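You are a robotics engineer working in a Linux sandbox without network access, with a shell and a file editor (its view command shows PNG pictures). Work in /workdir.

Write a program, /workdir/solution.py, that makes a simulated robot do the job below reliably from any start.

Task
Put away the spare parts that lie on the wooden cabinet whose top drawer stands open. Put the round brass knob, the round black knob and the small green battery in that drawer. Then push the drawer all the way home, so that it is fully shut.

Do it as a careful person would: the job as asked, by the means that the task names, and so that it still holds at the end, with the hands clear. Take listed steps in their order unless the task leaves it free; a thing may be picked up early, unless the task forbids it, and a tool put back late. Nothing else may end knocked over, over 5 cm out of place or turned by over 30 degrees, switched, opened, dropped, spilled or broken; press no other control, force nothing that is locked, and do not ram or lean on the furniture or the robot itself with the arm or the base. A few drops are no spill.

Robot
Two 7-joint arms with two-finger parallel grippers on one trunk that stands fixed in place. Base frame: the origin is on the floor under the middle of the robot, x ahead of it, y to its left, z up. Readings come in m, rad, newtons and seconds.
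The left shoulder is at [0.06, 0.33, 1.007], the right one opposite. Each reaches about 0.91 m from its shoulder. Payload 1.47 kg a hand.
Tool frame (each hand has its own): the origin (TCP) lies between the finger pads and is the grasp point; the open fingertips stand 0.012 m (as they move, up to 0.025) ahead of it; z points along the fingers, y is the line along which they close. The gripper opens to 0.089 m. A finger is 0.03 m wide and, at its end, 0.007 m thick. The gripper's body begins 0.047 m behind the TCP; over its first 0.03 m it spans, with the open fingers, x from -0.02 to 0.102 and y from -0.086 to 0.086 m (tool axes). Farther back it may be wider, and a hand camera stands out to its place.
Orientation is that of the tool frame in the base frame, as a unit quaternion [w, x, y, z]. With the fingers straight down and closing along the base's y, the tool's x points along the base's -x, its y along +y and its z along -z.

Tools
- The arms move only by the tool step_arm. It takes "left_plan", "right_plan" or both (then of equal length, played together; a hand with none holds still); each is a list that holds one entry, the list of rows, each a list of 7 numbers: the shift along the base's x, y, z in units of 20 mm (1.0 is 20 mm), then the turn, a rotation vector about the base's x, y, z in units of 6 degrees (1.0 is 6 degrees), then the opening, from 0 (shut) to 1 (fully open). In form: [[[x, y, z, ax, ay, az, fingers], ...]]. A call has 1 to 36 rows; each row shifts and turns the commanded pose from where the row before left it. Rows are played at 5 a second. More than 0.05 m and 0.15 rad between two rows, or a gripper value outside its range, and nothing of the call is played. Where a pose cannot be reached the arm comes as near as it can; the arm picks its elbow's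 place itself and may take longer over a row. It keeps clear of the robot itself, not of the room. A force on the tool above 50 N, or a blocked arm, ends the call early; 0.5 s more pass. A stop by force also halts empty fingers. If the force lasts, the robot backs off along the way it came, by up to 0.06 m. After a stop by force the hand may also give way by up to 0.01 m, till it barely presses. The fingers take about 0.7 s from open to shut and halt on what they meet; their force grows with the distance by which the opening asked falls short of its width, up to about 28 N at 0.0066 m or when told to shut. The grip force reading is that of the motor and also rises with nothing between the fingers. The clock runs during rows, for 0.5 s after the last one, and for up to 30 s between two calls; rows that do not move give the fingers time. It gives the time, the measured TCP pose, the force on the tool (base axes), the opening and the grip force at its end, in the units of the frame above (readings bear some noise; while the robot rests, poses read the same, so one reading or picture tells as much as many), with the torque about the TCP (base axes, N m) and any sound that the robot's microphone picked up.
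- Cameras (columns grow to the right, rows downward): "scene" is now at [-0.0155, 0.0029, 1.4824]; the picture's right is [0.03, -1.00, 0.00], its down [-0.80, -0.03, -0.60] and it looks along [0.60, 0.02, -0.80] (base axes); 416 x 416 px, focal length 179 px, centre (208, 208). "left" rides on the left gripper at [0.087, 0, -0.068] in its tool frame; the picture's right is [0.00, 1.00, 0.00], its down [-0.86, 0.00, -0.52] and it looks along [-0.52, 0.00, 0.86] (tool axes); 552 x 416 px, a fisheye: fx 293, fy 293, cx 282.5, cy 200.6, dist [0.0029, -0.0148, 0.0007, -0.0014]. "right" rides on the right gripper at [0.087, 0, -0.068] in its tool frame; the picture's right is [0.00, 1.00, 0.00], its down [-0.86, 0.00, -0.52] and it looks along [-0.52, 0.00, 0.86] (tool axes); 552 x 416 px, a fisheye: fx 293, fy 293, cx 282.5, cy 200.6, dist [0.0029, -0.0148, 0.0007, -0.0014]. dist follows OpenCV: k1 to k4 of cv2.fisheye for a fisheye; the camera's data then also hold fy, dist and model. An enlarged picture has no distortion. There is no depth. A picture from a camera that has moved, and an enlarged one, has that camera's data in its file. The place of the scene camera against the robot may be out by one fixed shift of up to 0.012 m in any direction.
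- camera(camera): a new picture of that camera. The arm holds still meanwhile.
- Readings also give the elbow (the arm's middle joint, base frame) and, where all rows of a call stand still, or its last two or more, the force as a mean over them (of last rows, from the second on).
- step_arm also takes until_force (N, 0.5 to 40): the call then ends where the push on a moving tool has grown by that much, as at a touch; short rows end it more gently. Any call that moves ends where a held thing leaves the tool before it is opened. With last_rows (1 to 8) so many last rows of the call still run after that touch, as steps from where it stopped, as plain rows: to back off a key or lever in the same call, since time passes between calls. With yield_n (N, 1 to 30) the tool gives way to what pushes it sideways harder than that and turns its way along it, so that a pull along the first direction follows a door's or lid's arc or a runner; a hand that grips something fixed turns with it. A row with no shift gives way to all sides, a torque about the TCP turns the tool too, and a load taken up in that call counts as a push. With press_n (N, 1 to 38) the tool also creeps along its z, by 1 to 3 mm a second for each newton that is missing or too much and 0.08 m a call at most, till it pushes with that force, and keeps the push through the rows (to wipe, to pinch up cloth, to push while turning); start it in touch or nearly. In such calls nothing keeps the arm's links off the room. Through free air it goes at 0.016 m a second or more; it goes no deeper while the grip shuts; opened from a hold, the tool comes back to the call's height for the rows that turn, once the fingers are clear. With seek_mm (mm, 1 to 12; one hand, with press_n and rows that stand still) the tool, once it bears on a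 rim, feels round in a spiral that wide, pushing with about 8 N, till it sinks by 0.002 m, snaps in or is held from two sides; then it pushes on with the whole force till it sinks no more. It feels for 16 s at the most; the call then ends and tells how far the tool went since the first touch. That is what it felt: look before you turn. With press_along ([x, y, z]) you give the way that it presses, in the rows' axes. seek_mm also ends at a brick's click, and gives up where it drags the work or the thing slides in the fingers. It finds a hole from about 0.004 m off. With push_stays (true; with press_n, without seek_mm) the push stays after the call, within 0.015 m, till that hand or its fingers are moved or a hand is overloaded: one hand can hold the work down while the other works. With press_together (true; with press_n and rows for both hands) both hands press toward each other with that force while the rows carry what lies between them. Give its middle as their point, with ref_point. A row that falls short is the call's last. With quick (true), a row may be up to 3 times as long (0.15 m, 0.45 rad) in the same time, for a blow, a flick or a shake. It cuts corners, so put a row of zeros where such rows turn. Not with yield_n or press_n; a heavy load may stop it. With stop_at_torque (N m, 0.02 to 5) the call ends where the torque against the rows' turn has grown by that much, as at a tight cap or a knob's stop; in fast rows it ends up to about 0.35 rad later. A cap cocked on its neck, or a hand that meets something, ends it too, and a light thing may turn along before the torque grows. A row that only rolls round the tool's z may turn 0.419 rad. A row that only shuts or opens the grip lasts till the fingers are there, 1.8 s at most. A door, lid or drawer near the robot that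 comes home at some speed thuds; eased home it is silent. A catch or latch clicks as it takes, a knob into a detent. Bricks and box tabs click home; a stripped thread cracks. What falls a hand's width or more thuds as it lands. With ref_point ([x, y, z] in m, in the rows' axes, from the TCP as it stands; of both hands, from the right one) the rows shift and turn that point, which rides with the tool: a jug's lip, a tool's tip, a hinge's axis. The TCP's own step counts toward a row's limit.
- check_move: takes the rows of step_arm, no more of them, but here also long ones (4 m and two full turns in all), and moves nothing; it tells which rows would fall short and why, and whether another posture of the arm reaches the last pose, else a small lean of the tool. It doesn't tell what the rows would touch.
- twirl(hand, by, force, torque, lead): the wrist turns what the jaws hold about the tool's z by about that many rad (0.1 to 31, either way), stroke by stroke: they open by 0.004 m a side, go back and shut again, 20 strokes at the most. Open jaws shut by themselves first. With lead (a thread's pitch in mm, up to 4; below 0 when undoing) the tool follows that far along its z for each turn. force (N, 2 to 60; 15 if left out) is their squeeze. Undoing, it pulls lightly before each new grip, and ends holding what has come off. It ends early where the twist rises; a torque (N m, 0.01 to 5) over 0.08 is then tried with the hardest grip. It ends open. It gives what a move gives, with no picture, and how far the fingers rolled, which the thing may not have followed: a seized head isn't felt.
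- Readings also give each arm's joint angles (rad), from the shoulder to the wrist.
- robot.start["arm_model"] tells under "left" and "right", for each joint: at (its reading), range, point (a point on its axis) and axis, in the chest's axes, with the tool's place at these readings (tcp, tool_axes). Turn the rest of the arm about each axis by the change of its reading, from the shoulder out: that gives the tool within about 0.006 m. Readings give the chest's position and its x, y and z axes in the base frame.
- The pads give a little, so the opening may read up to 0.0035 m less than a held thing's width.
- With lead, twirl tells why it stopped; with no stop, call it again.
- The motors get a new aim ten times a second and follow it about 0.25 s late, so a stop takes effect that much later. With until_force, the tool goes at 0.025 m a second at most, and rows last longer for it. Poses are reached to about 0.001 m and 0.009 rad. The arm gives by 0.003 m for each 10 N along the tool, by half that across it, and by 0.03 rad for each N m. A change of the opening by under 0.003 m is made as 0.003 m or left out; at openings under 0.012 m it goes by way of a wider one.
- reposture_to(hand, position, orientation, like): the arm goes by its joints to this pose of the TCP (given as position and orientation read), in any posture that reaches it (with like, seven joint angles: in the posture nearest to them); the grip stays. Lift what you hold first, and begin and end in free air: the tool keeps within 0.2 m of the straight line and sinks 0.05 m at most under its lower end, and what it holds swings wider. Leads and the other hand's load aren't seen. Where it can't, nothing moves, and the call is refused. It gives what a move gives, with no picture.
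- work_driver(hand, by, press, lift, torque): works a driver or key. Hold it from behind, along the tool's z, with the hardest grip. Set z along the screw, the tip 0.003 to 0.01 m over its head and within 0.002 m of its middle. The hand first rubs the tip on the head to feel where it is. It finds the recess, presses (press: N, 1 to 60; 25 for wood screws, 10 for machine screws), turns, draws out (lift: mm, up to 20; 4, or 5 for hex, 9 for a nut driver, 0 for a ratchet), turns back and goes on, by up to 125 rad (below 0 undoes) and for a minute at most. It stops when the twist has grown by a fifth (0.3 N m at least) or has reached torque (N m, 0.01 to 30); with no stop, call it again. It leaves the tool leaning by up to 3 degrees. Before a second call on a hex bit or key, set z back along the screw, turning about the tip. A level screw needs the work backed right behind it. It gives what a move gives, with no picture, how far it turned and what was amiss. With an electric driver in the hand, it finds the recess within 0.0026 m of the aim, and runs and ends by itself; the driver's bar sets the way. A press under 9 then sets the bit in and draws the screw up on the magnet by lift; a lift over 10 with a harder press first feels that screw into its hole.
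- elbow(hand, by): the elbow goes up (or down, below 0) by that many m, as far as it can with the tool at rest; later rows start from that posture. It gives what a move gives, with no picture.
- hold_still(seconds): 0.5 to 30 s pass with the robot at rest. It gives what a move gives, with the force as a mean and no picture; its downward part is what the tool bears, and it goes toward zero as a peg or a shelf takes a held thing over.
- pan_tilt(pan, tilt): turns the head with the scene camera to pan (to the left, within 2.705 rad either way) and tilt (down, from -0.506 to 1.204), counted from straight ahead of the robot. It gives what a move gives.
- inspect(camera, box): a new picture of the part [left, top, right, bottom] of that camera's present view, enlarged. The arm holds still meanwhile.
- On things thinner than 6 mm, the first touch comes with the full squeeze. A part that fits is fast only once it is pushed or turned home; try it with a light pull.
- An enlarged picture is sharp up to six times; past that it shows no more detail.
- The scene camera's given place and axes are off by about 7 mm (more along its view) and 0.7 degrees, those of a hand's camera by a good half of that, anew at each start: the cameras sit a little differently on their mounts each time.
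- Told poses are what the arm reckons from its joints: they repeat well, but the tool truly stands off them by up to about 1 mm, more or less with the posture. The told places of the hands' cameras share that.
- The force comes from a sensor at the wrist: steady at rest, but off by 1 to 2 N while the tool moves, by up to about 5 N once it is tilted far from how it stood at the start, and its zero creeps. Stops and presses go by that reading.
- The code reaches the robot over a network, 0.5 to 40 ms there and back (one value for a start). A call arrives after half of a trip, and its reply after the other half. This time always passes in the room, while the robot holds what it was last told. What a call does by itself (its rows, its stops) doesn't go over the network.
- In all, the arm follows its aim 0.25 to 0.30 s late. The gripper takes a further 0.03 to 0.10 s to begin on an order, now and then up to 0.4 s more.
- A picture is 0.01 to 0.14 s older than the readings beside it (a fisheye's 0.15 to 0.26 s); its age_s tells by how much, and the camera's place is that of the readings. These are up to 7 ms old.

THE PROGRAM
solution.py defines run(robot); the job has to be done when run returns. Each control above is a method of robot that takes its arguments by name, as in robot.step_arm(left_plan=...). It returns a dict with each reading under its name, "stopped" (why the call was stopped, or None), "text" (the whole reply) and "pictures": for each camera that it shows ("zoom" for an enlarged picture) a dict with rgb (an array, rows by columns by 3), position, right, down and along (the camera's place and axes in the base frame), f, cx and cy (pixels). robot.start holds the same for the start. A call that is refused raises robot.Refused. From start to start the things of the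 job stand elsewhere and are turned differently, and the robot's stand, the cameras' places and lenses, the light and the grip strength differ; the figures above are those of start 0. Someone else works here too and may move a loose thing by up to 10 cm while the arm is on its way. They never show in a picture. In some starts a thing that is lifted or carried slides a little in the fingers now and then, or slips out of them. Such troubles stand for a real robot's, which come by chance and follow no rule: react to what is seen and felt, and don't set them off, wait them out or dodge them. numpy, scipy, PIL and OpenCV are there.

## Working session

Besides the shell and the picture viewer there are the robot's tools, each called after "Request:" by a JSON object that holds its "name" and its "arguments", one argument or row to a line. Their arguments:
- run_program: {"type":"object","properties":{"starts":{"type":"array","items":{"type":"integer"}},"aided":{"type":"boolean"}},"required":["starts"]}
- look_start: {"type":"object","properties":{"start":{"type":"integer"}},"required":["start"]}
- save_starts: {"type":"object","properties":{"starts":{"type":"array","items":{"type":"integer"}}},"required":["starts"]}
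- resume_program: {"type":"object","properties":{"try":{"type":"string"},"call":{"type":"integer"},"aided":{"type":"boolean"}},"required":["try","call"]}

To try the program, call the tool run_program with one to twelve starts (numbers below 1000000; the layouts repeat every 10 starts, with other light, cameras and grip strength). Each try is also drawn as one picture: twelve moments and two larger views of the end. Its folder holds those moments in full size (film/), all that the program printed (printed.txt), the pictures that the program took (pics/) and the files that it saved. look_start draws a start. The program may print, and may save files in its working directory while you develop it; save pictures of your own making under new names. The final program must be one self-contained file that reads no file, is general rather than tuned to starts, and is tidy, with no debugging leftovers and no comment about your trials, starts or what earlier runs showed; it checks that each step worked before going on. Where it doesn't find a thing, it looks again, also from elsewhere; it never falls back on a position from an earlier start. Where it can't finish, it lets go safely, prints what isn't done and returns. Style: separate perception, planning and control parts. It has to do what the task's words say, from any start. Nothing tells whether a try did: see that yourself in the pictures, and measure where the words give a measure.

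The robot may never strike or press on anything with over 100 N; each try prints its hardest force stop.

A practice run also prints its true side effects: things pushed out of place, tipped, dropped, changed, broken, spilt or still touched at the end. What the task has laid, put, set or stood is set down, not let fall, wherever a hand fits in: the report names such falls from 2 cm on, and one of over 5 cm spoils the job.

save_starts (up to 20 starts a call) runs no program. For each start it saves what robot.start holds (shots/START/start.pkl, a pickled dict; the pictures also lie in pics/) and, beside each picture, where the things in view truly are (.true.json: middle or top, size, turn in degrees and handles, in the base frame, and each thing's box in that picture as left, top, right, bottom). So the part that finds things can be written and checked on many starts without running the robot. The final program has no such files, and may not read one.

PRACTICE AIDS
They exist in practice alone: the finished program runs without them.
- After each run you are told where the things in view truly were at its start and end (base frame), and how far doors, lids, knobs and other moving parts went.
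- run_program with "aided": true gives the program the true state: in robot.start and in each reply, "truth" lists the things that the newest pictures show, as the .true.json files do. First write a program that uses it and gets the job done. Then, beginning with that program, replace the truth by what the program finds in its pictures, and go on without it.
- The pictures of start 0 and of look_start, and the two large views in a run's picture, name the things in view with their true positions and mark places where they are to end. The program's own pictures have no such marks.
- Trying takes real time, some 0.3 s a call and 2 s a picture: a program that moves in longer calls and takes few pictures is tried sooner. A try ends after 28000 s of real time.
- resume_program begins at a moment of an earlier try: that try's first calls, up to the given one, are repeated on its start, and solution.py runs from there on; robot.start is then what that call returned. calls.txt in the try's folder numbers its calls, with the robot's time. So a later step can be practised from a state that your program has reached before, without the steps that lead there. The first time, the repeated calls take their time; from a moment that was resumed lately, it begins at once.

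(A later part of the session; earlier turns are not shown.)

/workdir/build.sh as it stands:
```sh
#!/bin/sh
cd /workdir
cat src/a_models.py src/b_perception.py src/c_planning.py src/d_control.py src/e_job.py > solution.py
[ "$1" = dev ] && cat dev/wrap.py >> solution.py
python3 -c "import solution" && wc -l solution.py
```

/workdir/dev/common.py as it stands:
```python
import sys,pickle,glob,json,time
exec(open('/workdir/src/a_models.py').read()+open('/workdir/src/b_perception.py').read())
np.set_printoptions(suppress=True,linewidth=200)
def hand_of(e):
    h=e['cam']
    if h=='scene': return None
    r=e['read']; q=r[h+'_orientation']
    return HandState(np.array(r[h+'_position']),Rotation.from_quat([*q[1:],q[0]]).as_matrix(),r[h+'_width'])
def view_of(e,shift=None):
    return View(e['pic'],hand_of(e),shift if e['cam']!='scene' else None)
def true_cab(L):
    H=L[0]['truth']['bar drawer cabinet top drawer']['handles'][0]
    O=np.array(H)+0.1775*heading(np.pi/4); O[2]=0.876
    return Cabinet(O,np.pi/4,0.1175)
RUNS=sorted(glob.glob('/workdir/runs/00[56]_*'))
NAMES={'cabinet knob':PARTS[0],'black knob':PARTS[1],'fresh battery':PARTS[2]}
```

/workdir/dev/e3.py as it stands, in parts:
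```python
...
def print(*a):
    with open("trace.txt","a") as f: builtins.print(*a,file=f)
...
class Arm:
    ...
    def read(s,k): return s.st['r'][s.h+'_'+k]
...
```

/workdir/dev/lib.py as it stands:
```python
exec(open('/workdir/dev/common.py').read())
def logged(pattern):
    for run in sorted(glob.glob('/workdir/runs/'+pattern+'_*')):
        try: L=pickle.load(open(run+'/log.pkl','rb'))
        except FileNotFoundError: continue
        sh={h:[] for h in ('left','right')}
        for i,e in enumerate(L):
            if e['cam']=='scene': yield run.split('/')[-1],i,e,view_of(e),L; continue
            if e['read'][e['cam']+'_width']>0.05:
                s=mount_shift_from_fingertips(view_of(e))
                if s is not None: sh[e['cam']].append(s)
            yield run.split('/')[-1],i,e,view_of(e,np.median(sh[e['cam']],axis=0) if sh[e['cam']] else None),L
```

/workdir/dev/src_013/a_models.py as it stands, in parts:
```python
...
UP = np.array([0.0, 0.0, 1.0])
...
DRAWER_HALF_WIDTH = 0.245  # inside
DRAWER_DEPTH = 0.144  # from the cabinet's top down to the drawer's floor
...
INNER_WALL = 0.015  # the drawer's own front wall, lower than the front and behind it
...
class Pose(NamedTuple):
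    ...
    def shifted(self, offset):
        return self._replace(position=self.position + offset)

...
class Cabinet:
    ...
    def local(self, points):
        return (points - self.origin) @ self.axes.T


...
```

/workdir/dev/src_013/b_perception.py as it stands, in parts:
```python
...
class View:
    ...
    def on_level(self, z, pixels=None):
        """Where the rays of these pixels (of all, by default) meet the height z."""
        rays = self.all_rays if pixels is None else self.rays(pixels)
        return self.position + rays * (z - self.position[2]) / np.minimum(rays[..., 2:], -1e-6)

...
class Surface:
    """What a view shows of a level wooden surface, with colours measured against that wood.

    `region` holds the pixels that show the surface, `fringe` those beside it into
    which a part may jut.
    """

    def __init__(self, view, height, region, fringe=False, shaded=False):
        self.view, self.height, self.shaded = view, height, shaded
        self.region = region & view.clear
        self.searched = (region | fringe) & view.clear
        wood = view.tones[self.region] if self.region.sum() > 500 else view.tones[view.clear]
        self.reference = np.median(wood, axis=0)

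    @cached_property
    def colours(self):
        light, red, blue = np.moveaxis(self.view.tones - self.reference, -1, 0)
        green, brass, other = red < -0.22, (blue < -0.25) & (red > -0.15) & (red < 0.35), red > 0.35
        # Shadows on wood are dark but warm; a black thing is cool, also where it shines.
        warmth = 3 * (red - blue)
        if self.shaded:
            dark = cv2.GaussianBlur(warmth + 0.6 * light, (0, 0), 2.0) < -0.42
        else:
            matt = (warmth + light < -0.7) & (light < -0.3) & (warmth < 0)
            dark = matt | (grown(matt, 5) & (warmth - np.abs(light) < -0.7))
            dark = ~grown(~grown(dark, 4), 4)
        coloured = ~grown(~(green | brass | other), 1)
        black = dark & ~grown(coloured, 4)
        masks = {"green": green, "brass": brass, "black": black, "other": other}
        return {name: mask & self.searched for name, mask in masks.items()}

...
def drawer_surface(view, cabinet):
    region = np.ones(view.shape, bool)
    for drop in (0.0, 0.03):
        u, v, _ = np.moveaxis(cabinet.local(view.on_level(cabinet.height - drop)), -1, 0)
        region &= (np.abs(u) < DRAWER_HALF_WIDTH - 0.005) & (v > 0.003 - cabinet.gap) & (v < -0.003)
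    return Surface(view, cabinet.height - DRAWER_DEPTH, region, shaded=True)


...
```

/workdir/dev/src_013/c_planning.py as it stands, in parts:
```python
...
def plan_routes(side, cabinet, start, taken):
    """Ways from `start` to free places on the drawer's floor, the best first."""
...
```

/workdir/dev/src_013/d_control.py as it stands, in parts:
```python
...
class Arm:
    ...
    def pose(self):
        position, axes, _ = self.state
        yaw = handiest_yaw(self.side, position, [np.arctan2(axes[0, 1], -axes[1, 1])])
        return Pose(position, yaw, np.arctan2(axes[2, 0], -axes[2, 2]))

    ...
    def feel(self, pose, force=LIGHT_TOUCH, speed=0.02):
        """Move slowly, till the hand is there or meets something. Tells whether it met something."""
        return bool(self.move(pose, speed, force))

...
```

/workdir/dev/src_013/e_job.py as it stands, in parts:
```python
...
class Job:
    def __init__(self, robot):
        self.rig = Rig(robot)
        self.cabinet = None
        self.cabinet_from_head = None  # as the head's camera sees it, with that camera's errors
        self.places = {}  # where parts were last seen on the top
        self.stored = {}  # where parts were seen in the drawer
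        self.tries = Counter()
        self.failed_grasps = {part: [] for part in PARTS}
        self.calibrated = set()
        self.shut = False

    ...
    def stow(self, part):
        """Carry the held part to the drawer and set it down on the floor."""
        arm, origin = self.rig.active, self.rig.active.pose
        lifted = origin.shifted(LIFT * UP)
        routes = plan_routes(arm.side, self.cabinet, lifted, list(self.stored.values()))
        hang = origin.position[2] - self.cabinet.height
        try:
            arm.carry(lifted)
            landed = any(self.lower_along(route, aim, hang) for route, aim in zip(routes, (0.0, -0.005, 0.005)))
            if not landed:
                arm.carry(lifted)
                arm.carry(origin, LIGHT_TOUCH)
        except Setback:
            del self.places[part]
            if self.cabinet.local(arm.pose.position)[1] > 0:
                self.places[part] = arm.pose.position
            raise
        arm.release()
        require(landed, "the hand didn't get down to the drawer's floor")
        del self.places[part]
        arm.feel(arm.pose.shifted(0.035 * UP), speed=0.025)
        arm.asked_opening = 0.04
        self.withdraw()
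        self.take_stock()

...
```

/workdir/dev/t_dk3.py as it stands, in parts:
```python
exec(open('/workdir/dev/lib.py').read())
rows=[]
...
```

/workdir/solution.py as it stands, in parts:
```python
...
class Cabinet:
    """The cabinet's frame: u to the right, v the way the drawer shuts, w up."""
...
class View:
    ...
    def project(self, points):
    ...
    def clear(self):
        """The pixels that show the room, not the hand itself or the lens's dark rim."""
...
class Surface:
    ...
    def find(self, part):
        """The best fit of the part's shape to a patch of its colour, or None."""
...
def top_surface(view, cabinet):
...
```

```bash
cd /workdir; python3 - <<'E'
import re
p='src/b_perception.py'; s=open(p).read()
s=s.replace('''    `region` holds the pixels that show the surface, `fringe` those beside it into
    which a part may jut.
    """

    def __init__(self, view, height, region, fringe=False, shaded=False):
        self.view, self.height, self.shaded = view, height, shaded
''','''    `region` holds the pixels that show the surface, `fringe` those beside it into
    which a part may jut. In a drawer, `open_floor` holds those outside the dark corners.
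    """

    def __init__(self, view, height, region, fringe=False, open_floor=None):
        self.view, self.height, self.open_floor = view, height, open_floor
''')
s=s.replace('''        if self.shaded:
            dark = cv2.GaussianBlur(warmth + 0.6 * light, (0, 0), 2.0) < -0.42
''','''        if self.open_floor is not None:
            cool = cv2.GaussianBlur(warmth + 0.6 * light, (0, 0), 2.0) < -0.42
            dark = cool | (self.open_floor & (light < -0.85))
''')
s=s.replace('''    return Surface(view, cabinet.height - DRAWER_DEPTH, region, shaded=True)
''','''    floor = cabinet.height - DRAWER_DEPTH
    u, v, _ = np.moveaxis(cabinet.local(view.on_level(floor)), -1, 0)
    open_floor = (np.abs(u) < DRAWER_HALF_WIDTH - 0.02) & (v > INNER_WALL + 0.02 - cabinet.gap)
    return Surface(view, floor, region, open_floor=open_floor)
''')
open(p,'w').write(s)
p='src/e_job.py'; s=open(p).read()
s=s.replace('''        self.stored = {}  # where parts were seen in the drawer
''','''        self.stored = {}  # where parts were seen in the drawer
        self.set_down = []  # where the hand has let go in the drawer
''')
s=s.replace("routes = plan_routes(arm.side, self.cabinet, lifted, list(self.stored.values()))","routes = plan_routes(arm.side, self.cabinet, lifted, [*self.stored.values(), *self.set_down])")
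s=s.replace('''        del self.places[part]
        arm.feel(arm.pose.shifted(0.035 * UP), speed=0.025)
''','''        del self.places[part]
        self.set_down.append(arm.pose.position - hang * UP)
        arm.feel(arm.pose.shifted(0.035 * UP), speed=0.025)
''')
open(p,'w').write(s)
E
diff -r src dev/src_013; python3 dev/t_2151.py 2>&1 | grep -o -E '^[0-9]+_right.*area [0-9]+|quality=[^)]*|None$' ; python3 dev/t_all.py '0[01][279]'
```

```text
diff -r src/b_perception.py dev/src_013/b_perception.py
244c244
<     which a part may jut. In a drawer, `open_floor` holds those outside the dark corners.
---
>     which a part may jut.
247,248c247,248
<     def __init__(self, view, height, region, fringe=False, open_floor=None):
<         self.view, self.height, self.open_floor = view, height, open_floor
---
>     def __init__(self, view, height, region, fringe=False, shaded=False):
>         self.view, self.height, self.shaded = view, height, shaded
260,262c260,261
<         if self.open_floor is not None:
<             cool = cv2.GaussianBlur(warmth + 0.6 * light, (0, 0), 2.0) < -0.42
<             dark = cool | (self.open_floor & (light < -0.85))
---
>         if self.shaded:
>             dark = cv2.GaussianBlur(warmth + 0.6 * light, (0, 0), 2.0) < -0.42
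362,365c361
<     floor = cabinet.height - DRAWER_DEPTH
<     u, v, _ = np.moveaxis(cabinet.local(view.on_level(floor)), -1, 0)
<     open_floor = (np.abs(u) < DRAWER_HALF_WIDTH - 0.02) & (v > INNER_WALL + 0.02 - cabinet.gap)
<     return Surface(view, floor, region, open_floor=open_floor)
---
>     return Surface(view, cabinet.height - DRAWER_DEPTH, region, shaded=True)
diff -r src/e_job.py dev/src_013/e_job.py
21d20
<         self.set_down = []  # where the hand has let go in the drawer
279c278
<         routes = plan_routes(arm.side, self.cabinet, lifted, [*self.stored.values(), *self.set_down])
---
>         routes = plan_routes(arm.side, self.cabinet, lifted, list(self.stored.values()))
295d293
<         self.set_down.append(arm.pose.position - hang * UP)
084_right [ 4.14  0.26 -0.26] min -0.8 area 421
quality=np.float64(0.8810364652242706
087_right [ 4.09  0.26 -0.27] min -0.91 area 416
quality=np.float64(0.894657949560475
091_right [ 4.25  0.26 -0.26] min -0.65 area 406
quality=np.float64(0.9084170972903314
149_right [ 4.2   0.26 -0.26] min -0.78 area 337
quality=np.float64(0.7818068254848322
198_right [ 4.68  0.19 -0.19] min -2.91 area 7207
None
MISS  007_start0 8 look_for fresh battery [0.374, 0.177, 0.884]
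MISS  007_start3 7 look_for black knob [0.6, 0.078, 0.892]
MISS  007_start3 9 look_for black knob [0.6, 0.078, 0.892]
MISS  009_start10 7 look_for fresh battery [0.374, 0.177, 0.884]
MISS  009_start13 7 look_for black knob [0.6, 0.078, 0.892]
MISS  009_start2 17 hover_over black knob [0.489, 0.202, 0.892]
MISS  009_start2 18 look_for black knob [0.489, 0.202, 0.892]
STANCE 009_start4 8 look_for cabinet knob 2 [0.639, -0.001, 0.892] q0.82
MISS  009_start4 9 look_for cabinet knob [0.639, -0.001, 0.892]
MISS  009_start8 7 look_for fresh battery [0.476, 0.299, 0.884]
MISS  009_start9 14 look_for black knob [0.595, 0.01, 0.892]
MISS  012_start20 8 look_for fresh battery [0.374, 0.177, 0.884]
MISS  012_start20 10 look_for fresh battery [0.374, 0.177, 0.884]
MISS  012_start22 11 look_for fresh battery [0.547, 0.178, 0.884]
MISS  012_start23 7 look_for black knob [0.6, 0.078, 0.892]
MISS  012_start24 11 look_for black knob [0.576, 0.085, 0.892]
STANCE 012_start25 8 hover_over black knob 0 [0.692, -0.107, 0.889] q0.79
MISS  012_start26 12 look_for black knob [0.67, 0.127, 0.892]
MISS  012_start28 7 look_for fresh battery [0.476, 0.299, 0.884]
MISS  012_start29 11 look_for black knob [0.595, 0.01, 0.892]
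('hover_over', 'black knob') 31 err med/max 1.5 9.8 q min/med 0.74 0.9
('hover_over', 'cabinet knob') 28 err med/max 1.9 5.3 q min/med 0.88 0.95
('hover_over', 'fresh battery') 24 err med/max 1.1 3.0 q min/med 0.87 0.91
('look_for', 'black knob') 39 err med/max 1.3 5.0 q min/med 0.8 0.91
('look_for', 'cabinet knob') 33 err med/max 1.5 5.5 q min/med 0.82 0.96
('look_for', 'fresh battery') 33 err med/max 1.3 5.4 q min/med 0.64 0.95
('survey', 'black knob') 25 err med/max 11.8 24.5 q min/med 0.75 0.83
('survey', 'cabinet knob') 24 err med/max 12.6 31.3 q min/med 0.77 0.83
('survey', 'fresh battery') 24 err med/max 11.9 29.1 q min/med 0.83 0.88
('take_stock', 'black knob') 50 err med/max 2.8 7.6 q min/med 0.63 0.77
('take_stock', 'cabinet knob') 60 err med/max 2.1 6.7 q min/med 0.8 0.9
('take_stock', 'fresh battery') 38 err med/max 1.9 5.7 q min/med 0.89 0.92
```

View /workdir/dev/o.png

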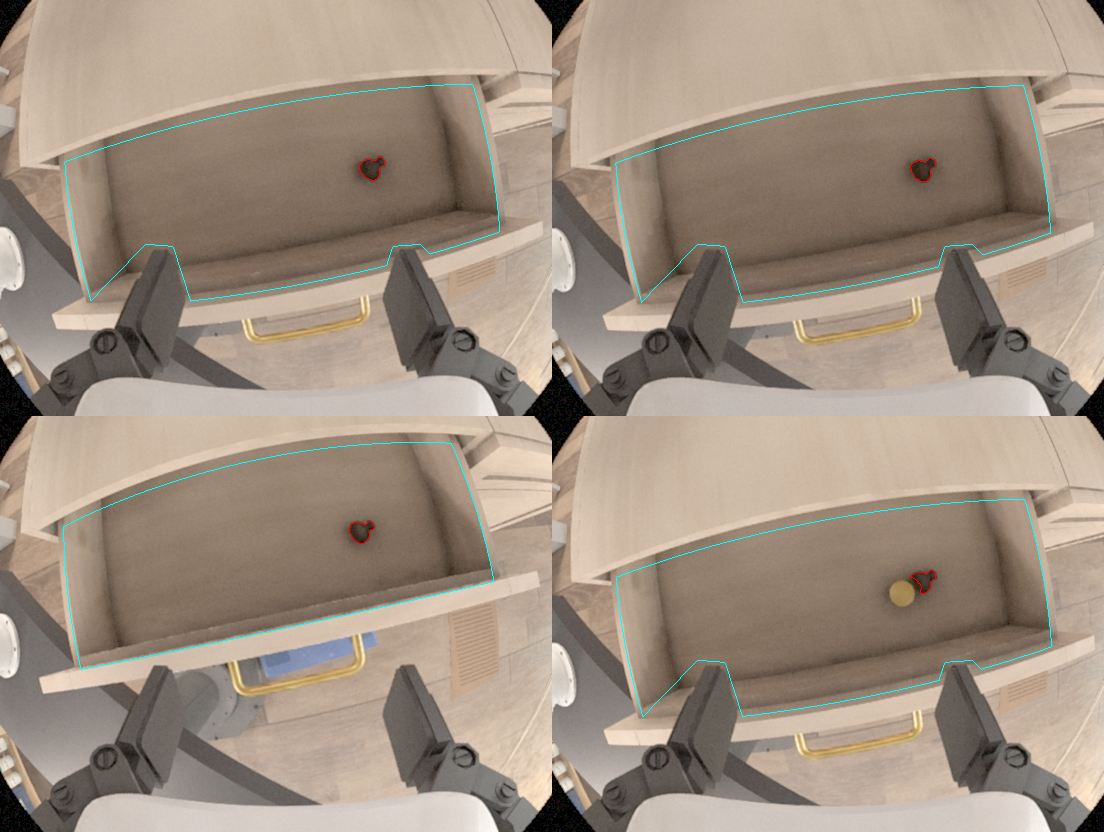

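```bash
cd /workdir; cat > dev/t_miss.py <<'E'
exec(open('/workdir/dev/lib.py').read())
for run,i,e,v,L in logged(sys.argv[1]):
    k=e['tag'].split(' ')[0]
    if k not in('look_for','hover_over'): continue
    S=top_surface(v,Cabinet(**e['cab']))
    for name,part in NAMES.items():
        tr=e['truth'].get(name)
        if part.name in e['tag'] and tr and tr['centre'][2]>0.8 and S.find(part) is None:
            c=v.project(np.array(tr['centre'])).round().astype(int)
            inside=0<=c[0]<v.shape[1] and 0<=c[1]<v.shape[0]
            print(run,i,e['tag'][:60],'pixel',c,'in picture' if inside else 'OUTSIDE','clear' if inside and v.clear[c[1],c[0]] else 'hidden')
E
python3 dev/t_miss.py '0[01][279]'; ./build.sh; md5sum solution.py; python3 -m py_compile solution.py && awk 'length>120' solution.py | wc -l; grep -n -i -E 'truth|pickle|open\(|start [0-9]|trial|debug|shaded' solution.py
```

```text
007_start0 8 look_for green battery pixel [318 462] OUTSIDE hidden
007_start3 7 look_for black knob pixel [421 350] in picture hidden
007_start3 9 look_for black knob pixel [538 377] in picture hidden
009_start10 7 look_for green battery pixel [319 464] OUTSIDE hidden
009_start13 7 look_for black knob pixel [420 338] in picture hidden
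009_start2 17 hover_over black knob pixel [402 268] in picture hidden
009_start2 18 look_for black knob pixel [390 260] in picture hidden
009_start4 9 look_for brass knob pixel [594 289] OUTSIDE hidden
009_start8 7 look_for green battery pixel [225 453] OUTSIDE hidden
009_start9 14 look_for black knob pixel [419 257] in picture hidden
012_start20 8 look_for green battery pixel [319 463] OUTSIDE hidden
012_start20 10 look_for green battery pixel [429 463] OUTSIDE hidden
012_start22 11 look_for green battery pixel [300 359] in picture hidden
012_start23 7 look_for black knob pixel [421 346] in picture hidden
012_start24 11 look_for black knob pixel [409 298] in picture hidden
012_start26 12 look_for black knob pixel [282 -36] OUTSIDE hidden
012_start28 7 look_for green battery pixel [225 452] OUTSIDE hidden
012_start29 11 look_for black knob pixel [417 262] in picture hidden
1295 solution.py
3b7c728752e4f077355de5e62f1ec0e2  solution.py
0
```

Request:
{"name": "run_program", "arguments": {
  "starts": [20310,21421,22532,23643,24754,25865,26976,27087,28198,29209,30311,31425],
  "aided": false
}}

```text
start 20310: the program ran to its end; ended at 254 s after 148 calls; force stops 0; side effects: none; picture: runs/014_start20310/film.png
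truly, at the start (base frame, m): cabinet knob middle [0.612, 0.118, 0.892], turned 110.0 degrees; bar drawer cabinet top drawer middle [0.557, 0.036, 0.757], slid to 0.12 (shut 0.0, open 0.44); fresh battery middle [0.374, 0.177, 0.884], turned -60.0 degrees; black knob middle [0.662, 0.052, 0.892], turned -170.0 degrees; flat pencil middle [0.574, 0.303, 0.879], turned 135.0 degrees
truly, at the end (base frame, m): cabinet knob middle [0.544, 0.054, 0.748], turned 113.0 degrees; bar drawer cabinet top drawer middle [0.642, 0.121, 0.757], slid to -0.0 (shut 0.0, open 0.44); fresh battery middle [0.442, 0.156, 0.74], turned -20.0 degrees; black knob middle [0.621, 0.042, 0.745], turned 18.0 degrees; flat pencil middle [0.574, 0.303, 0.879], turned 135.0 degrees
truly, parts that move: bar drawer cabinet top drawer slides from 0 (shut) to 440 (open) mm: 120 at the start, 0 to 160.7 on the way, -0 at the end; bar drawer cabinet middle drawer slides from 0 (shut) to 440 (open) mm: 0 at the start, 0 to 0 on the way, 0 at the end
Setback with the black knob: it has moved.
Setback with the black knob: it slipped out of the fingers.
Setback with the black knob: it slipped out of the fingers.
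The two knobs and the battery are in the drawer, and it is shut.

start 21421: the program ran to its end; ended at 249 s after 135 calls; force stops 0; side effects: none; picture: runs/014_start21421/film.png
truly, at the start (base frame, m): cabinet knob middle [0.731, -0.034, 0.892], turned 108.0 degrees; bar drawer cabinet top drawer middle [0.592, 0.072, 0.757], slid to 0.12 (shut 0.0, open 0.44); fresh battery middle [0.68, 0.366, 0.884], turned 44.0 degrees; black knob middle [0.574, 0.024, 0.892], turned -49.0 degrees; flat pencil middle [0.786, 0.305, 0.879], turned 135.0 degrees
truly, at the end (base frame, m): cabinet knob middle [0.685, 0.001, 0.748], turned 68.0 degrees; bar drawer cabinet top drawer middle [0.677, 0.157, 0.757], slid to -0.0 (shut 0.0, open 0.44); fresh battery middle [0.507, 0.181, 0.74], turned -20.0 degrees; black knob middle [0.626, 0.06, 0.748], turned -39.0 degrees
truly, parts that move: bar drawer cabinet top drawer slides from 0 (shut) to 440 (open) mm: 120 at the start, -0 to 180.4 on the way, -0 at the end; bar drawer cabinet middle drawer slides from 0 (shut) to 440 (open) mm: 0 at the start, 0 to 0 on the way, 0 at the end
The two knobs and the battery are in the drawer, and it is shut.

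start 22532: the program ran to its end; ended at 232 s after 126 calls; force stops 0; side effects: none; picture: runs/014_start22532/film.png
truly, at the start (base frame, m): cabinet knob middle [0.648, -0.018, 0.892], turned -35.0 degrees; bar drawer cabinet top drawer middle [0.592, 0.072, 0.757], slid to 0.12 (shut 0.0, open 0.44); fresh battery middle [0.547, 0.178, 0.884], turned 25.0 degrees; black knob middle [0.547, 0.269, 0.892], turned -122.0 degrees
truly, at the end (base frame, m): cabinet knob middle [0.668, 0.017, 0.748], turned -84.0 degrees; bar drawer cabinet top drawer middle [0.677, 0.157, 0.757], slid to -0.0 (shut 0.0, open 0.44); fresh battery middle [0.523, 0.161, 0.74], turned -21.0 degrees; black knob middle [0.585, 0.1, 0.748], turned -135.0 degrees
truly, parts that move: bar drawer cabinet top drawer slides from 0 (shut) to 440 (open) mm: 120 at the start, -0 to 178.5 on the way, -0 at the end; bar drawer cabinet middle drawer slides from 0 (shut) to 440 (open) mm: 0 at the start, 0 to 0 on the way, 0 at the end
Setback with the black knob: it slipped out of the fingers.
The two knobs and the battery are in the drawer, and it is shut.

start 23643: the program ran to its end; ended at 243 s after 134 calls; force stops 0; side effects: none; picture: runs/014_start23643/film.png
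truly, at the start (base frame, m): cabinet knob middle [0.81, 0.163, 0.892], turned 65.0 degrees; bar drawer cabinet top drawer middle [0.663, 0.072, 0.757], slid to 0.12 (shut 0.0, open 0.44); fresh battery middle [0.689, 0.389, 0.884], turned -70.0 degrees; black knob middle [0.6, 0.078, 0.892], turned 163.0 degrees; flat pencil middle [0.731, 0.287, 0.879], turned 135.0 degrees
truly, at the end (base frame, m): cabinet knob middle [0.691, 0.061, 0.748], turned 63.0 degrees; bar drawer cabinet top drawer middle [0.748, 0.157, 0.757], slid to 0.0 (shut 0.0, open 0.44); fresh battery middle [0.553, 0.201, 0.74], turned -20.0 degrees; black knob middle [0.636, 0.119, 0.748], turned 170.0 degrees
truly, parts that move: bar drawer cabinet top drawer slides from 0 (shut) to 440 (open) mm: 120 at the start, -0 to 179.6 on the way, 0 at the end; bar drawer cabinet middle drawer slides from 0 (shut) to 440 (open) mm: 0 at the start, 0 to 0 on the way, 0 at the end
The two knobs and the battery are in the drawer, and it is shut.

start 24754: the program ran to its end; ended at 259 s after 137 calls; force stops 0; side effects: none; picture: runs/014_start24754/film.png
truly, at the start (base frame, m): cabinet knob middle [0.639, -0.001, 0.892], turned 143.0 degrees; bar drawer cabinet top drawer middle [0.592, 0.072, 0.757], slid to 0.12 (shut 0.0, open 0.44); fresh battery middle [0.631, 0.122, 0.884], turned -113.0 degrees; black knob middle [0.576, 0.085, 0.892], turned 78.0 degrees
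truly, at the end (base frame, m): cabinet knob middle [0.627, 0.058, 0.748], turned -167.0 degrees; bar drawer cabinet top drawer middle [0.677, 0.157, 0.757], slid to -0.0 (shut 0.0, open 0.44); fresh battery middle [0.505, 0.18, 0.74], turned 160.0 degrees; black knob middle [0.565, 0.119, 0.748], turned 68.0 degrees
truly, parts that move: bar drawer cabinet top drawer slides from 0 (shut) to 440 (open) mm: 120 at the start, -0 to 179.6 on the way, -0 at the end; bar drawer cabinet middle drawer slides from 0 (shut) to 440 (open) mm: 0 at the start, 0 to 0 on the way, 0 at the end
Setback with the brass knob: it has gone from under the hand.
The two knobs and the battery are in the drawer, and it is shut.

start 25865: the program ran to its end; ended at 219 s after 121 calls; force stops 0; side effects: none; picture: runs/014_start25865/film.png
truly, at the start (base frame, m): cabinet knob middle [0.761, -0.129, 0.892], turned -162.0 degrees; bar drawer cabinet top drawer middle [0.592, 0.072, 0.757], slid to 0.12 (shut 0.0, open 0.44); fresh battery middle [0.643, 0.128, 0.884], turned 113.0 degrees; black knob middle [0.655, -0.016, 0.892], turned 22.0 degrees; flat pencil middle [0.692, 0.211, 0.879], turned 135.0 degrees
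truly, at the end (base frame, m): cabinet knob middle [0.682, -0.001, 0.748], turned 158.0 degrees; bar drawer cabinet top drawer middle [0.677, 0.157, 0.757], slid to -0.0 (shut 0.0, open 0.44); fresh battery middle [0.564, 0.118, 0.74], turned 160.0 degrees; black knob middle [0.592, 0.025, 0.748], turned 6.0 degrees
truly, parts that move: bar drawer cabinet top drawer slides from 0 (shut) to 440 (open) mm: 120 at the start, 0 to 178 on the way, -0 at the end; bar drawer cabinet middle drawer slides from 0 (shut) to 440 (open) mm: 0 at the start, 0 to 0 on the way, 0 at the end; bar cabinet drawer slides from 0 (shut) to 440 (open) mm: 0 at the start, 0 to 0 on the way, 0 at the end
Setback with the black knob: it slipped out of the fingers.
The two knobs and the battery are in the drawer, and it is shut.

start 26976: the program ran to its end; ended at 277 s after 167 calls; force stops 0; side effects: none; picture: runs/014_start26976/film.png
truly, at the start (base frame, m): cabinet knob middle [0.546, -0.025, 0.892], turned 151.0 degrees; bar drawer cabinet top drawer middle [0.557, 0.036, 0.757], slid to 0.12 (shut 0.0, open 0.44); fresh battery middle [0.637, 0.194, 0.884], turned 84.0 degrees; black knob middle [0.67, 0.127, 0.892], turned -42.0 degrees
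truly, at the end (base frame, m): cabinet knob middle [0.586, 0.014, 0.748], turned 98.0 degrees; bar drawer cabinet top drawer middle [0.642, 0.121, 0.757], slid to -0.0 (shut 0.0, open 0.44); fresh battery middle [0.459, 0.139, 0.74], turned 70.0 degrees; black knob middle [0.521, 0.075, 0.748], turned -35.0 degrees
truly, parts that move: bar drawer cabinet top drawer slides from 0 (shut) to 440 (open) mm: 120 at the start, -0 to 160.8 on the way, -0 at the end; bar drawer cabinet middle drawer slides from 0 (shut) to 440 (open) mm: 0 at the start, 0 to 0 on the way, 0 at the end
Setback with the black knob: it slipped out of the fingers.
Setback with the black knob: it slipped out of the fingers.
The two knobs and the battery are in the drawer, and it is shut.

start 27087: the program ran to its end; ended at 232 s after 119 calls; force stops 0; side effects: none; picture: runs/014_start27087/film.png
truly, at the start (base frame, m): cabinet knob middle [0.685, 0.011, 0.892], turned 117.0 degrees; bar drawer cabinet top drawer middle [0.592, 0.072, 0.757], slid to 0.12 (shut 0.0, open 0.44); fresh battery middle [0.712, 0.484, 0.884], turned -108.0 degrees; black knob middle [0.716, 0.285, 0.892], turned 67.0 degrees
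truly, at the end (base frame, m): cabinet knob middle [0.664, 0.018, 0.748], turned 128.0 degrees; bar drawer cabinet top drawer middle [0.677, 0.157, 0.757], slid to -0.0 (shut 0.0, open 0.44); fresh battery middle [0.48, 0.203, 0.74], turned 160.0 degrees; black knob middle [0.563, 0.12, 0.748], turned 46.0 degrees
truly, parts that move: bar drawer cabinet top drawer slides from 0 (shut) to 440 (open) mm: 120 at the start, 0 to 180.3 on the way, -0 at the end; bar drawer cabinet middle drawer slides from 0 (shut) to 440 (open) mm: 0 at the start, 0 to 0 on the way, 0 at the end
The two knobs and the battery are in the drawer, and it is shut.

start 28198: the program ran to its end; ended at 261 s after 147 calls; force stops 0; side effects: none; picture: runs/014_start28198/film.png
truly, at the start (base frame, m): cabinet knob middle [0.803, 0.12, 0.892], turned -139.0 degrees; bar drawer cabinet top drawer middle [0.628, 0.107, 0.757], slid to 0.12 (shut 0.0, open 0.44); fresh battery middle [0.476, 0.299, 0.884], turned 113.0 degrees; black knob middle [0.712, 0.224, 0.892], turned 0.0 degrees; flat pencil middle [0.677, 0.341, 0.879], turned 135.0 degrees
truly, at the end (base frame, m): cabinet knob middle [0.659, 0.08, 0.748], turned -25.0 degrees; bar drawer cabinet top drawer middle [0.712, 0.192, 0.757], slid to -0.0 (shut 0.0, open 0.44); fresh battery middle [0.518, 0.237, 0.74], turned 160.0 degrees; black knob middle [0.62, 0.134, 0.748], turned -47.0 degrees
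truly, parts that move: bar drawer cabinet top drawer slides from 0 (shut) to 440 (open) mm: 120 at the start, -0 to 180.8 on the way, -0 at the end; bar drawer cabinet middle drawer slides from 0 (shut) to 440 (open) mm: 0 at the start, 0 to 0 on the way, 0 at the end
Setback with the brass knob: it slipped out of the fingers.
Setback with the brass knob: it slipped out of the fingers.
The two knobs and the battery are in the drawer, and it is shut.

start 29209: the program ran to its end; ended at 252 s after 140 calls; force stops 0; side effects: none; picture: runs/014_start29209/film.png
truly, at the start (base frame, m): cabinet knob middle [0.652, -0.107, 0.892], turned -32.0 degrees; bar drawer cabinet top drawer middle [0.592, 0.001, 0.757], slid to 0.12 (shut 0.0, open 0.44); fresh battery middle [0.615, 0.092, 0.884], turned 79.0 degrees; black knob middle [0.595, 0.01, 0.892], turned 20.0 degrees
truly, at the end (base frame, m): cabinet knob middle [0.682, -0.069, 0.745], turned -3.0 degrees; bar drawer cabinet top drawer middle [0.677, 0.086, 0.757], slid to -0.0 (shut 0.0, open 0.44); fresh battery middle [0.547, 0.071, 0.74], turned 161.0 degrees; black knob middle [0.637, 0.038, 0.748], turned 62.0 degrees
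truly, parts that move: bar drawer cabinet top drawer slides from 0 (shut) to 440 (open) mm: 120 at the start, -0 to 188.5 on the way, -0 at the end; bar drawer cabinet middle drawer slides from 0 (shut) to 440 (open) mm: 0 at the start, 0 to 0 on the way, 0 at the end; bar cabinet drawer slides from 0 (shut) to 440 (open) mm: 0 at the start, 0 to 0 on the way, 0 at the end
Setback with the brass knob: it has moved.
Setback with the black knob: it slipped out of the fingers.
The two knobs and the battery are in the drawer, and it is shut.

start 30311: the program ran to its end; ended at 245 s after 130 calls; force stops 0; side effects: none; picture: runs/014_start30311/film.png
truly, at the start (base frame, m): cabinet knob middle [0.731, -0.034, 0.892], turned 108.0 degrees; bar drawer cabinet top drawer middle [0.592, 0.072, 0.757], slid to 0.12 (shut 0.0, open 0.44); fresh battery middle [0.68, 0.366, 0.884], turned 44.0 degrees; black knob middle [0.574, 0.024, 0.892], turned -49.0 degrees
truly, at the end (base frame, m): cabinet knob middle [0.688, -0.002, 0.748], turned 58.0 degrees; bar drawer cabinet top drawer middle [0.677, 0.157, 0.757], slid to 0.0 (shut 0.0, open 0.44); fresh battery middle [0.502, 0.179, 0.74], turned -20.0 degrees; black knob middle [0.625, 0.057, 0.748], turned -46.0 degrees
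truly, parts that move: bar drawer cabinet top drawer slides from 0 (shut) to 440 (open) mm: 120 at the start, 0 to 178.7 on the way, 0 at the end; bar drawer cabinet middle drawer slides from 0 (shut) to 440 (open) mm: 0 at the start, 0 to 0 on the way, 0 at the end
Setback with the brass knob: it has gone from under the hand.
The two knobs and the battery are in the drawer, and it is shut.

start 31425: the program ran to its end; ended at 233 s after 121 calls; force stops 0; side effects: none; picture: runs/014_start31425/film.png
truly, at the start (base frame, m): cabinet knob middle [0.761, -0.129, 0.892], turned -162.0 degrees; bar drawer cabinet top drawer middle [0.592, 0.072, 0.757], slid to 0.12 (shut 0.0, open 0.44); fresh battery middle [0.643, 0.128, 0.884], turned 113.0 degrees; black knob middle [0.655, -0.016, 0.892], turned 22.0 degrees; flat pencil middle [0.692, 0.211, 0.879], turned 135.0 degrees
truly, at the end (base frame, m): cabinet knob middle [0.682, -0.003, 0.748], turned 158.0 degrees; bar drawer cabinet top drawer middle [0.677, 0.157, 0.757], slid to -0.0 (shut 0.0, open 0.44); fresh battery middle [0.543, 0.141, 0.74], turned 160.0 degrees; black knob middle [0.606, 0.078, 0.748], turned -28.0 degrees
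truly, parts that move: bar drawer cabinet top drawer slides from 0 (shut) to 440 (open) mm: 120 at the start, -0 to 183.8 on the way, -0 at the end; bar drawer cabinet middle drawer slides from 0 (shut) to 440 (open) mm: 0 at the start, 0 to 0 on the way, 0 at the end; bar cabinet drawer slides from 0 (shut) to 440 (open) mm: 0 at the start, 0 to 0 on the way, 0 at the end
The two knobs and the battery are in the drawer, and it is shut.
```

```bash
cd /workdir; md5sum solution.py runs/014_start20310/solution.py; for r in 20310 22532 25865 26976 28198 29209; do echo "== $r"; cat runs/014_start$r/printed.txt | head -5; python3 - <<E
import json,glob,os
out=[]
for f in sorted(glob.glob('runs/014_start$r/pics/*.json')):
    p=json.load(open(f)); n=os.path.basename(f)[:-5]
    if 'left' in n or 'right' in n: out.append(f"{n}:z{p['position'][2]:.2f}")
    else: out.append(n)
print(' '.join(out))
E
done; cat dev/brief.sh; grep -h -B3 -A1 -i 'left the tool' runs/012_*/trace.txt | cut -c1-220 | head -90
```

```text
3b7c728752e4f077355de5e62f1ec0e2  solution.py
3b7c728752e4f077355de5e62f1ec0e2  runs/014_start20310/solution.py
== 20310
Setback with the black knob: it has moved.
Setback with the black knob: it slipped out of the fingers.
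Setback with the black knob: it slipped out of the fingers.
The two knobs and the battery are in the drawer, and it is shut.
000_left:z1.21 000_right:z1.17 000_scene 006_scene 010_right:z1.09 013_right:z1.09 017_right:z1.09 021_right:z1.13 024_right:z1.13 040_right:z1.13 044_scene 045_zoom 049_left:z1.08 052_left:z1.09 056_left:z1.09 060_left:z1.02 064_left:z0.97 079_left:z1.12 083_left:z1.09 087_left:z1.02 090_left:z1.08 095_left:z1.02 098_left:z0.97 113_left:z1.12 116_left:z1.09 121_left:z1.04 124_left:z0.99 134_right:z1.09 138_right:z1.03 141_right:z0.99 153_right:z1.12 156_scene 157_zoom 160_right:z1.13 174_right:z1.09
== 22532
Setback with the black knob: it slipped out of the fingers.
The two knobs and the battery are in the drawer, and it is shut.
000_left:z1.20 000_right:z1.26 000_scene 006_scene 010_right:z1.08 013_right:z1.13 017_right:z1.13 033_right:z1.13 037_scene 038_zoom 042_right:z1.09 046_right:z1.02 050_right:z0.97 065_right:z1.12 071_left:z1.09 075_left:z1.09 078_left:z1.09 082_left:z1.09 086_left:z1.02 090_left:z0.97 105_left:z1.12 108_left:z1.09 113_left:z1.02 116_left:z0.97 128_left:z1.12 131_scene 132_zoom 135_right:z1.13 150_right:z1.09
== 25865
Setback with the black knob: it slipped out of the fingers.
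The two knobs and the battery are in the drawer, and it is shut.
000_left:z1.20 000_right:z1.24 000_scene 006_scene 010_right:z1.09 013_right:z1.13 017_right:z1.13 033_right:z1.13 037_scene 038_zoom 042_right:z1.09 046_right:z1.04 050_right:z0.99 065_right:z1.12 069_right:z1.09 073_right:z1.02 077_right:z0.97 088_right:z1.12 094_left:z1.09 098_left:z1.09 101_left:z1.08 105_left:z1.02 109_left:z0.97 124_left:z1.12 127_scene 128_zoom 131_right:z1.13 145_right:z1.09
== 26976
Setback with the black knob: it slipped out of the fingers.
Setback with the black knob: it slipped out of the fingers.
The two knobs and the battery are in the drawer, and it is shut.
000_left:z1.19 000_right:z1.16 000_scene 006_scene 010_right:z1.09 013_right:z1.09 017_right:z1.09 021_right:z1.13 024_right:z1.13 040_right:z1.13 044_scene 045_zoom 049_right:z1.09 053_right:z1.02 057_right:z0.97 072_right:z1.12 079_left:z1.09 082_left:z1.09 086_left:z1.08 089_left:z1.09 094_left:z1.02 097_left:z0.97 105_left:z1.09 109_left:z1.09 113_left:z1.02 116_left:z0.97 124_left:z1.09 128_left:z1.09 132_left:z1.02 135_left:z0.97 150_left:z1.12 153_left:z1.09 157_left:z1.02 161_left:z0.97 175_left:z1.12 178_scene 179_zoom 182_right:z1.13 195_right:z1.09
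== 28198
Setback with the brass knob: it slipped out of the fingers.
Setback with the brass knob: it slipped out of the fingers.
The two knobs and the battery are in the drawer, and it is shut.
000_left:z1.26 000_right:z1.16 000_scene 006_scene 010_right:z1.09 013_right:z1.13 017_right:z1.13 033_right:z1.13 036_scene 037_zoom 041_left:z1.09 044_left:z1.09 048_left:z1.08 052_left:z1.02 056_left:z0.97 071_left:z1.11 075_left:z1.08 079_left:z1.05 083_left:z1.00 090_left:z1.09 094_left:z1.06 098_left:z1.01 104_left:z1.09 108_left:z1.02 112_left:z0.97 127_left:z1.12 130_left:z1.09 134_left:z1.08 138_left:z1.03 152_left:z1.12 155_scene 156_zoom 159_right:z1.13 172_right:z1.09
== 29209
Setback with the brass knob: it has moved.
Setback with the black knob: it slipped out of the fingers.
The two knobs and the battery are in the drawer, and it is shut.
000_left:z1.25 000_right:z1.22 000_scene 006_scene 010_right:z1.09 013_right:z1.09 017_right:z1.09 021_right:z1.13 024_right:z1.13 041_right:z1.13 045_scene 046_zoom 050_right:z1.09 054_right:z1.02 061_left:z1.08 064_left:z1.09 068_left:z1.08 071_left:z1.09 076_left:z1.02 080_left:z0.97 089_left:z1.12 096_right:z1.09 100_right:z1.04 104_right:z0.99 119_right:z1.12 125_left:z1.08 129_left:z1.02 133_left:z0.97 147_left:z1.12 150_scene 151_zoom 154_right:z1.13 168_right:z1.09
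#!/bin/sh
# brief.sh RUN : the notable lines of each trace
for d in runs/$1_*; do echo "=== $d $(tail -1 $d/printed.txt | cut -c1-80)"; grep -E "^> (recover|stow|shut|take_stock 0.9)|left the tool|thud|measure_slit|still_shows.*False|choose_grasp|measure_gap -> None" $d/trace.txt | sed -E 's/ q \[[^]]*\]//; s/S\((st.) \[[^]]*\] (yaw[-0-9]*) (q[0-9.]*)\)/\1 \3/; s/G\((left|right) P\(\[[^]]*\]/\1/' | cut -c1-190; done
> stow black knob
   112.1 step_ l n3 g P([0.7153, 0.2845, 0.9441] y-0 t0) w 0.0312 F [0.3, 0.2, -0.7] q [-0.1, 0.7, 0.2, 1.1, -0.1, 1.3, 0.1]  
   115.6 step_ l n14 g P([0.5288, 0.0834, 0.9433] y-20 t0) w 0.0312 F [0.0, 0.2, -0.3] q [0.1, 0.2, 0.4, 1.8, -0.1, 1.1, 0.2]  
   117.3 step_ l n7 g P([0.447, 0.0016, 0.9443] y-20 t-0) w 0.0 F [0.1, -0.1, 0.3] q [0.2, 0.2, 0.5, 1.9, -0.1, 1.1, 0.4] stopped in row 7 (left hand): the held thing left the tool; the commanded p thud
> recover it slipped out of the fingers
--
   130.8 step_ l n5 g P([0.5281, 0.0137, 0.9436] y-20 t-0) w 0.0352 F [-0.5, -0.2, -0.3] q [-0.2, 0.5, 1.0, 1.6, -0.5, 1.2, 0.5]  
   132.8 step_ l n7 g P([0.4373, -0.0766, 0.9438] y-20 t-0) w 0.0352 F [-0.2, -0.3, -0.3] q [-0.0, 0.5, 1.0, 1.7, -0.5, 1.2, 0.8]  
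   134.2 step_ l n4 g P([0.4364, -0.0764, 0.8768] y-20 t0) w 0.0352 F [-0.3, -0.4, 0.1] q [0.0, 0.6, 0.9, 1.8, -0.5, 1.0, 0.8]  
   139.0 step_ l n36 g4.0 P([0.4366, -0.0757, 0.7892] y-20 t0) w 0.0 F [-0.3, 0.0, 0.2] q [0.1, 0.7, 0.8, 1.9, -0.7, 0.9, 0.9] stopped in row 22 (left hand): the held thing left the tool; the commanded  
> recover it slipped out of the fingers
--
  = still_shows black knob S(st0 [0.7149, 0.2847, 0.8759] yaw0 q0.93) -> True
   118.5 step_ l n1 g P([0.7147, 0.2849, 0.9043] y-0 t-0) w 0.0313 F [-0.3, -0.1, 0.1] q [-0.2, 0.7, 0.4, 1.2, -0.3, 1.3, 0.2]  
> stow black knob
   119.8 step_ l n3 g P([0.7142, 0.2843, 0.9442] y-0 t-0) w 0.0032 F [-0.3, 0.2, -0.1] q [-0.1, 0.7, 0.4, 1.1, -0.2, 1.4, 0.2] stopped in row 3 (left hand): the held thing left the tool; the commanded p 
> recover it slipped out of the fingers
```

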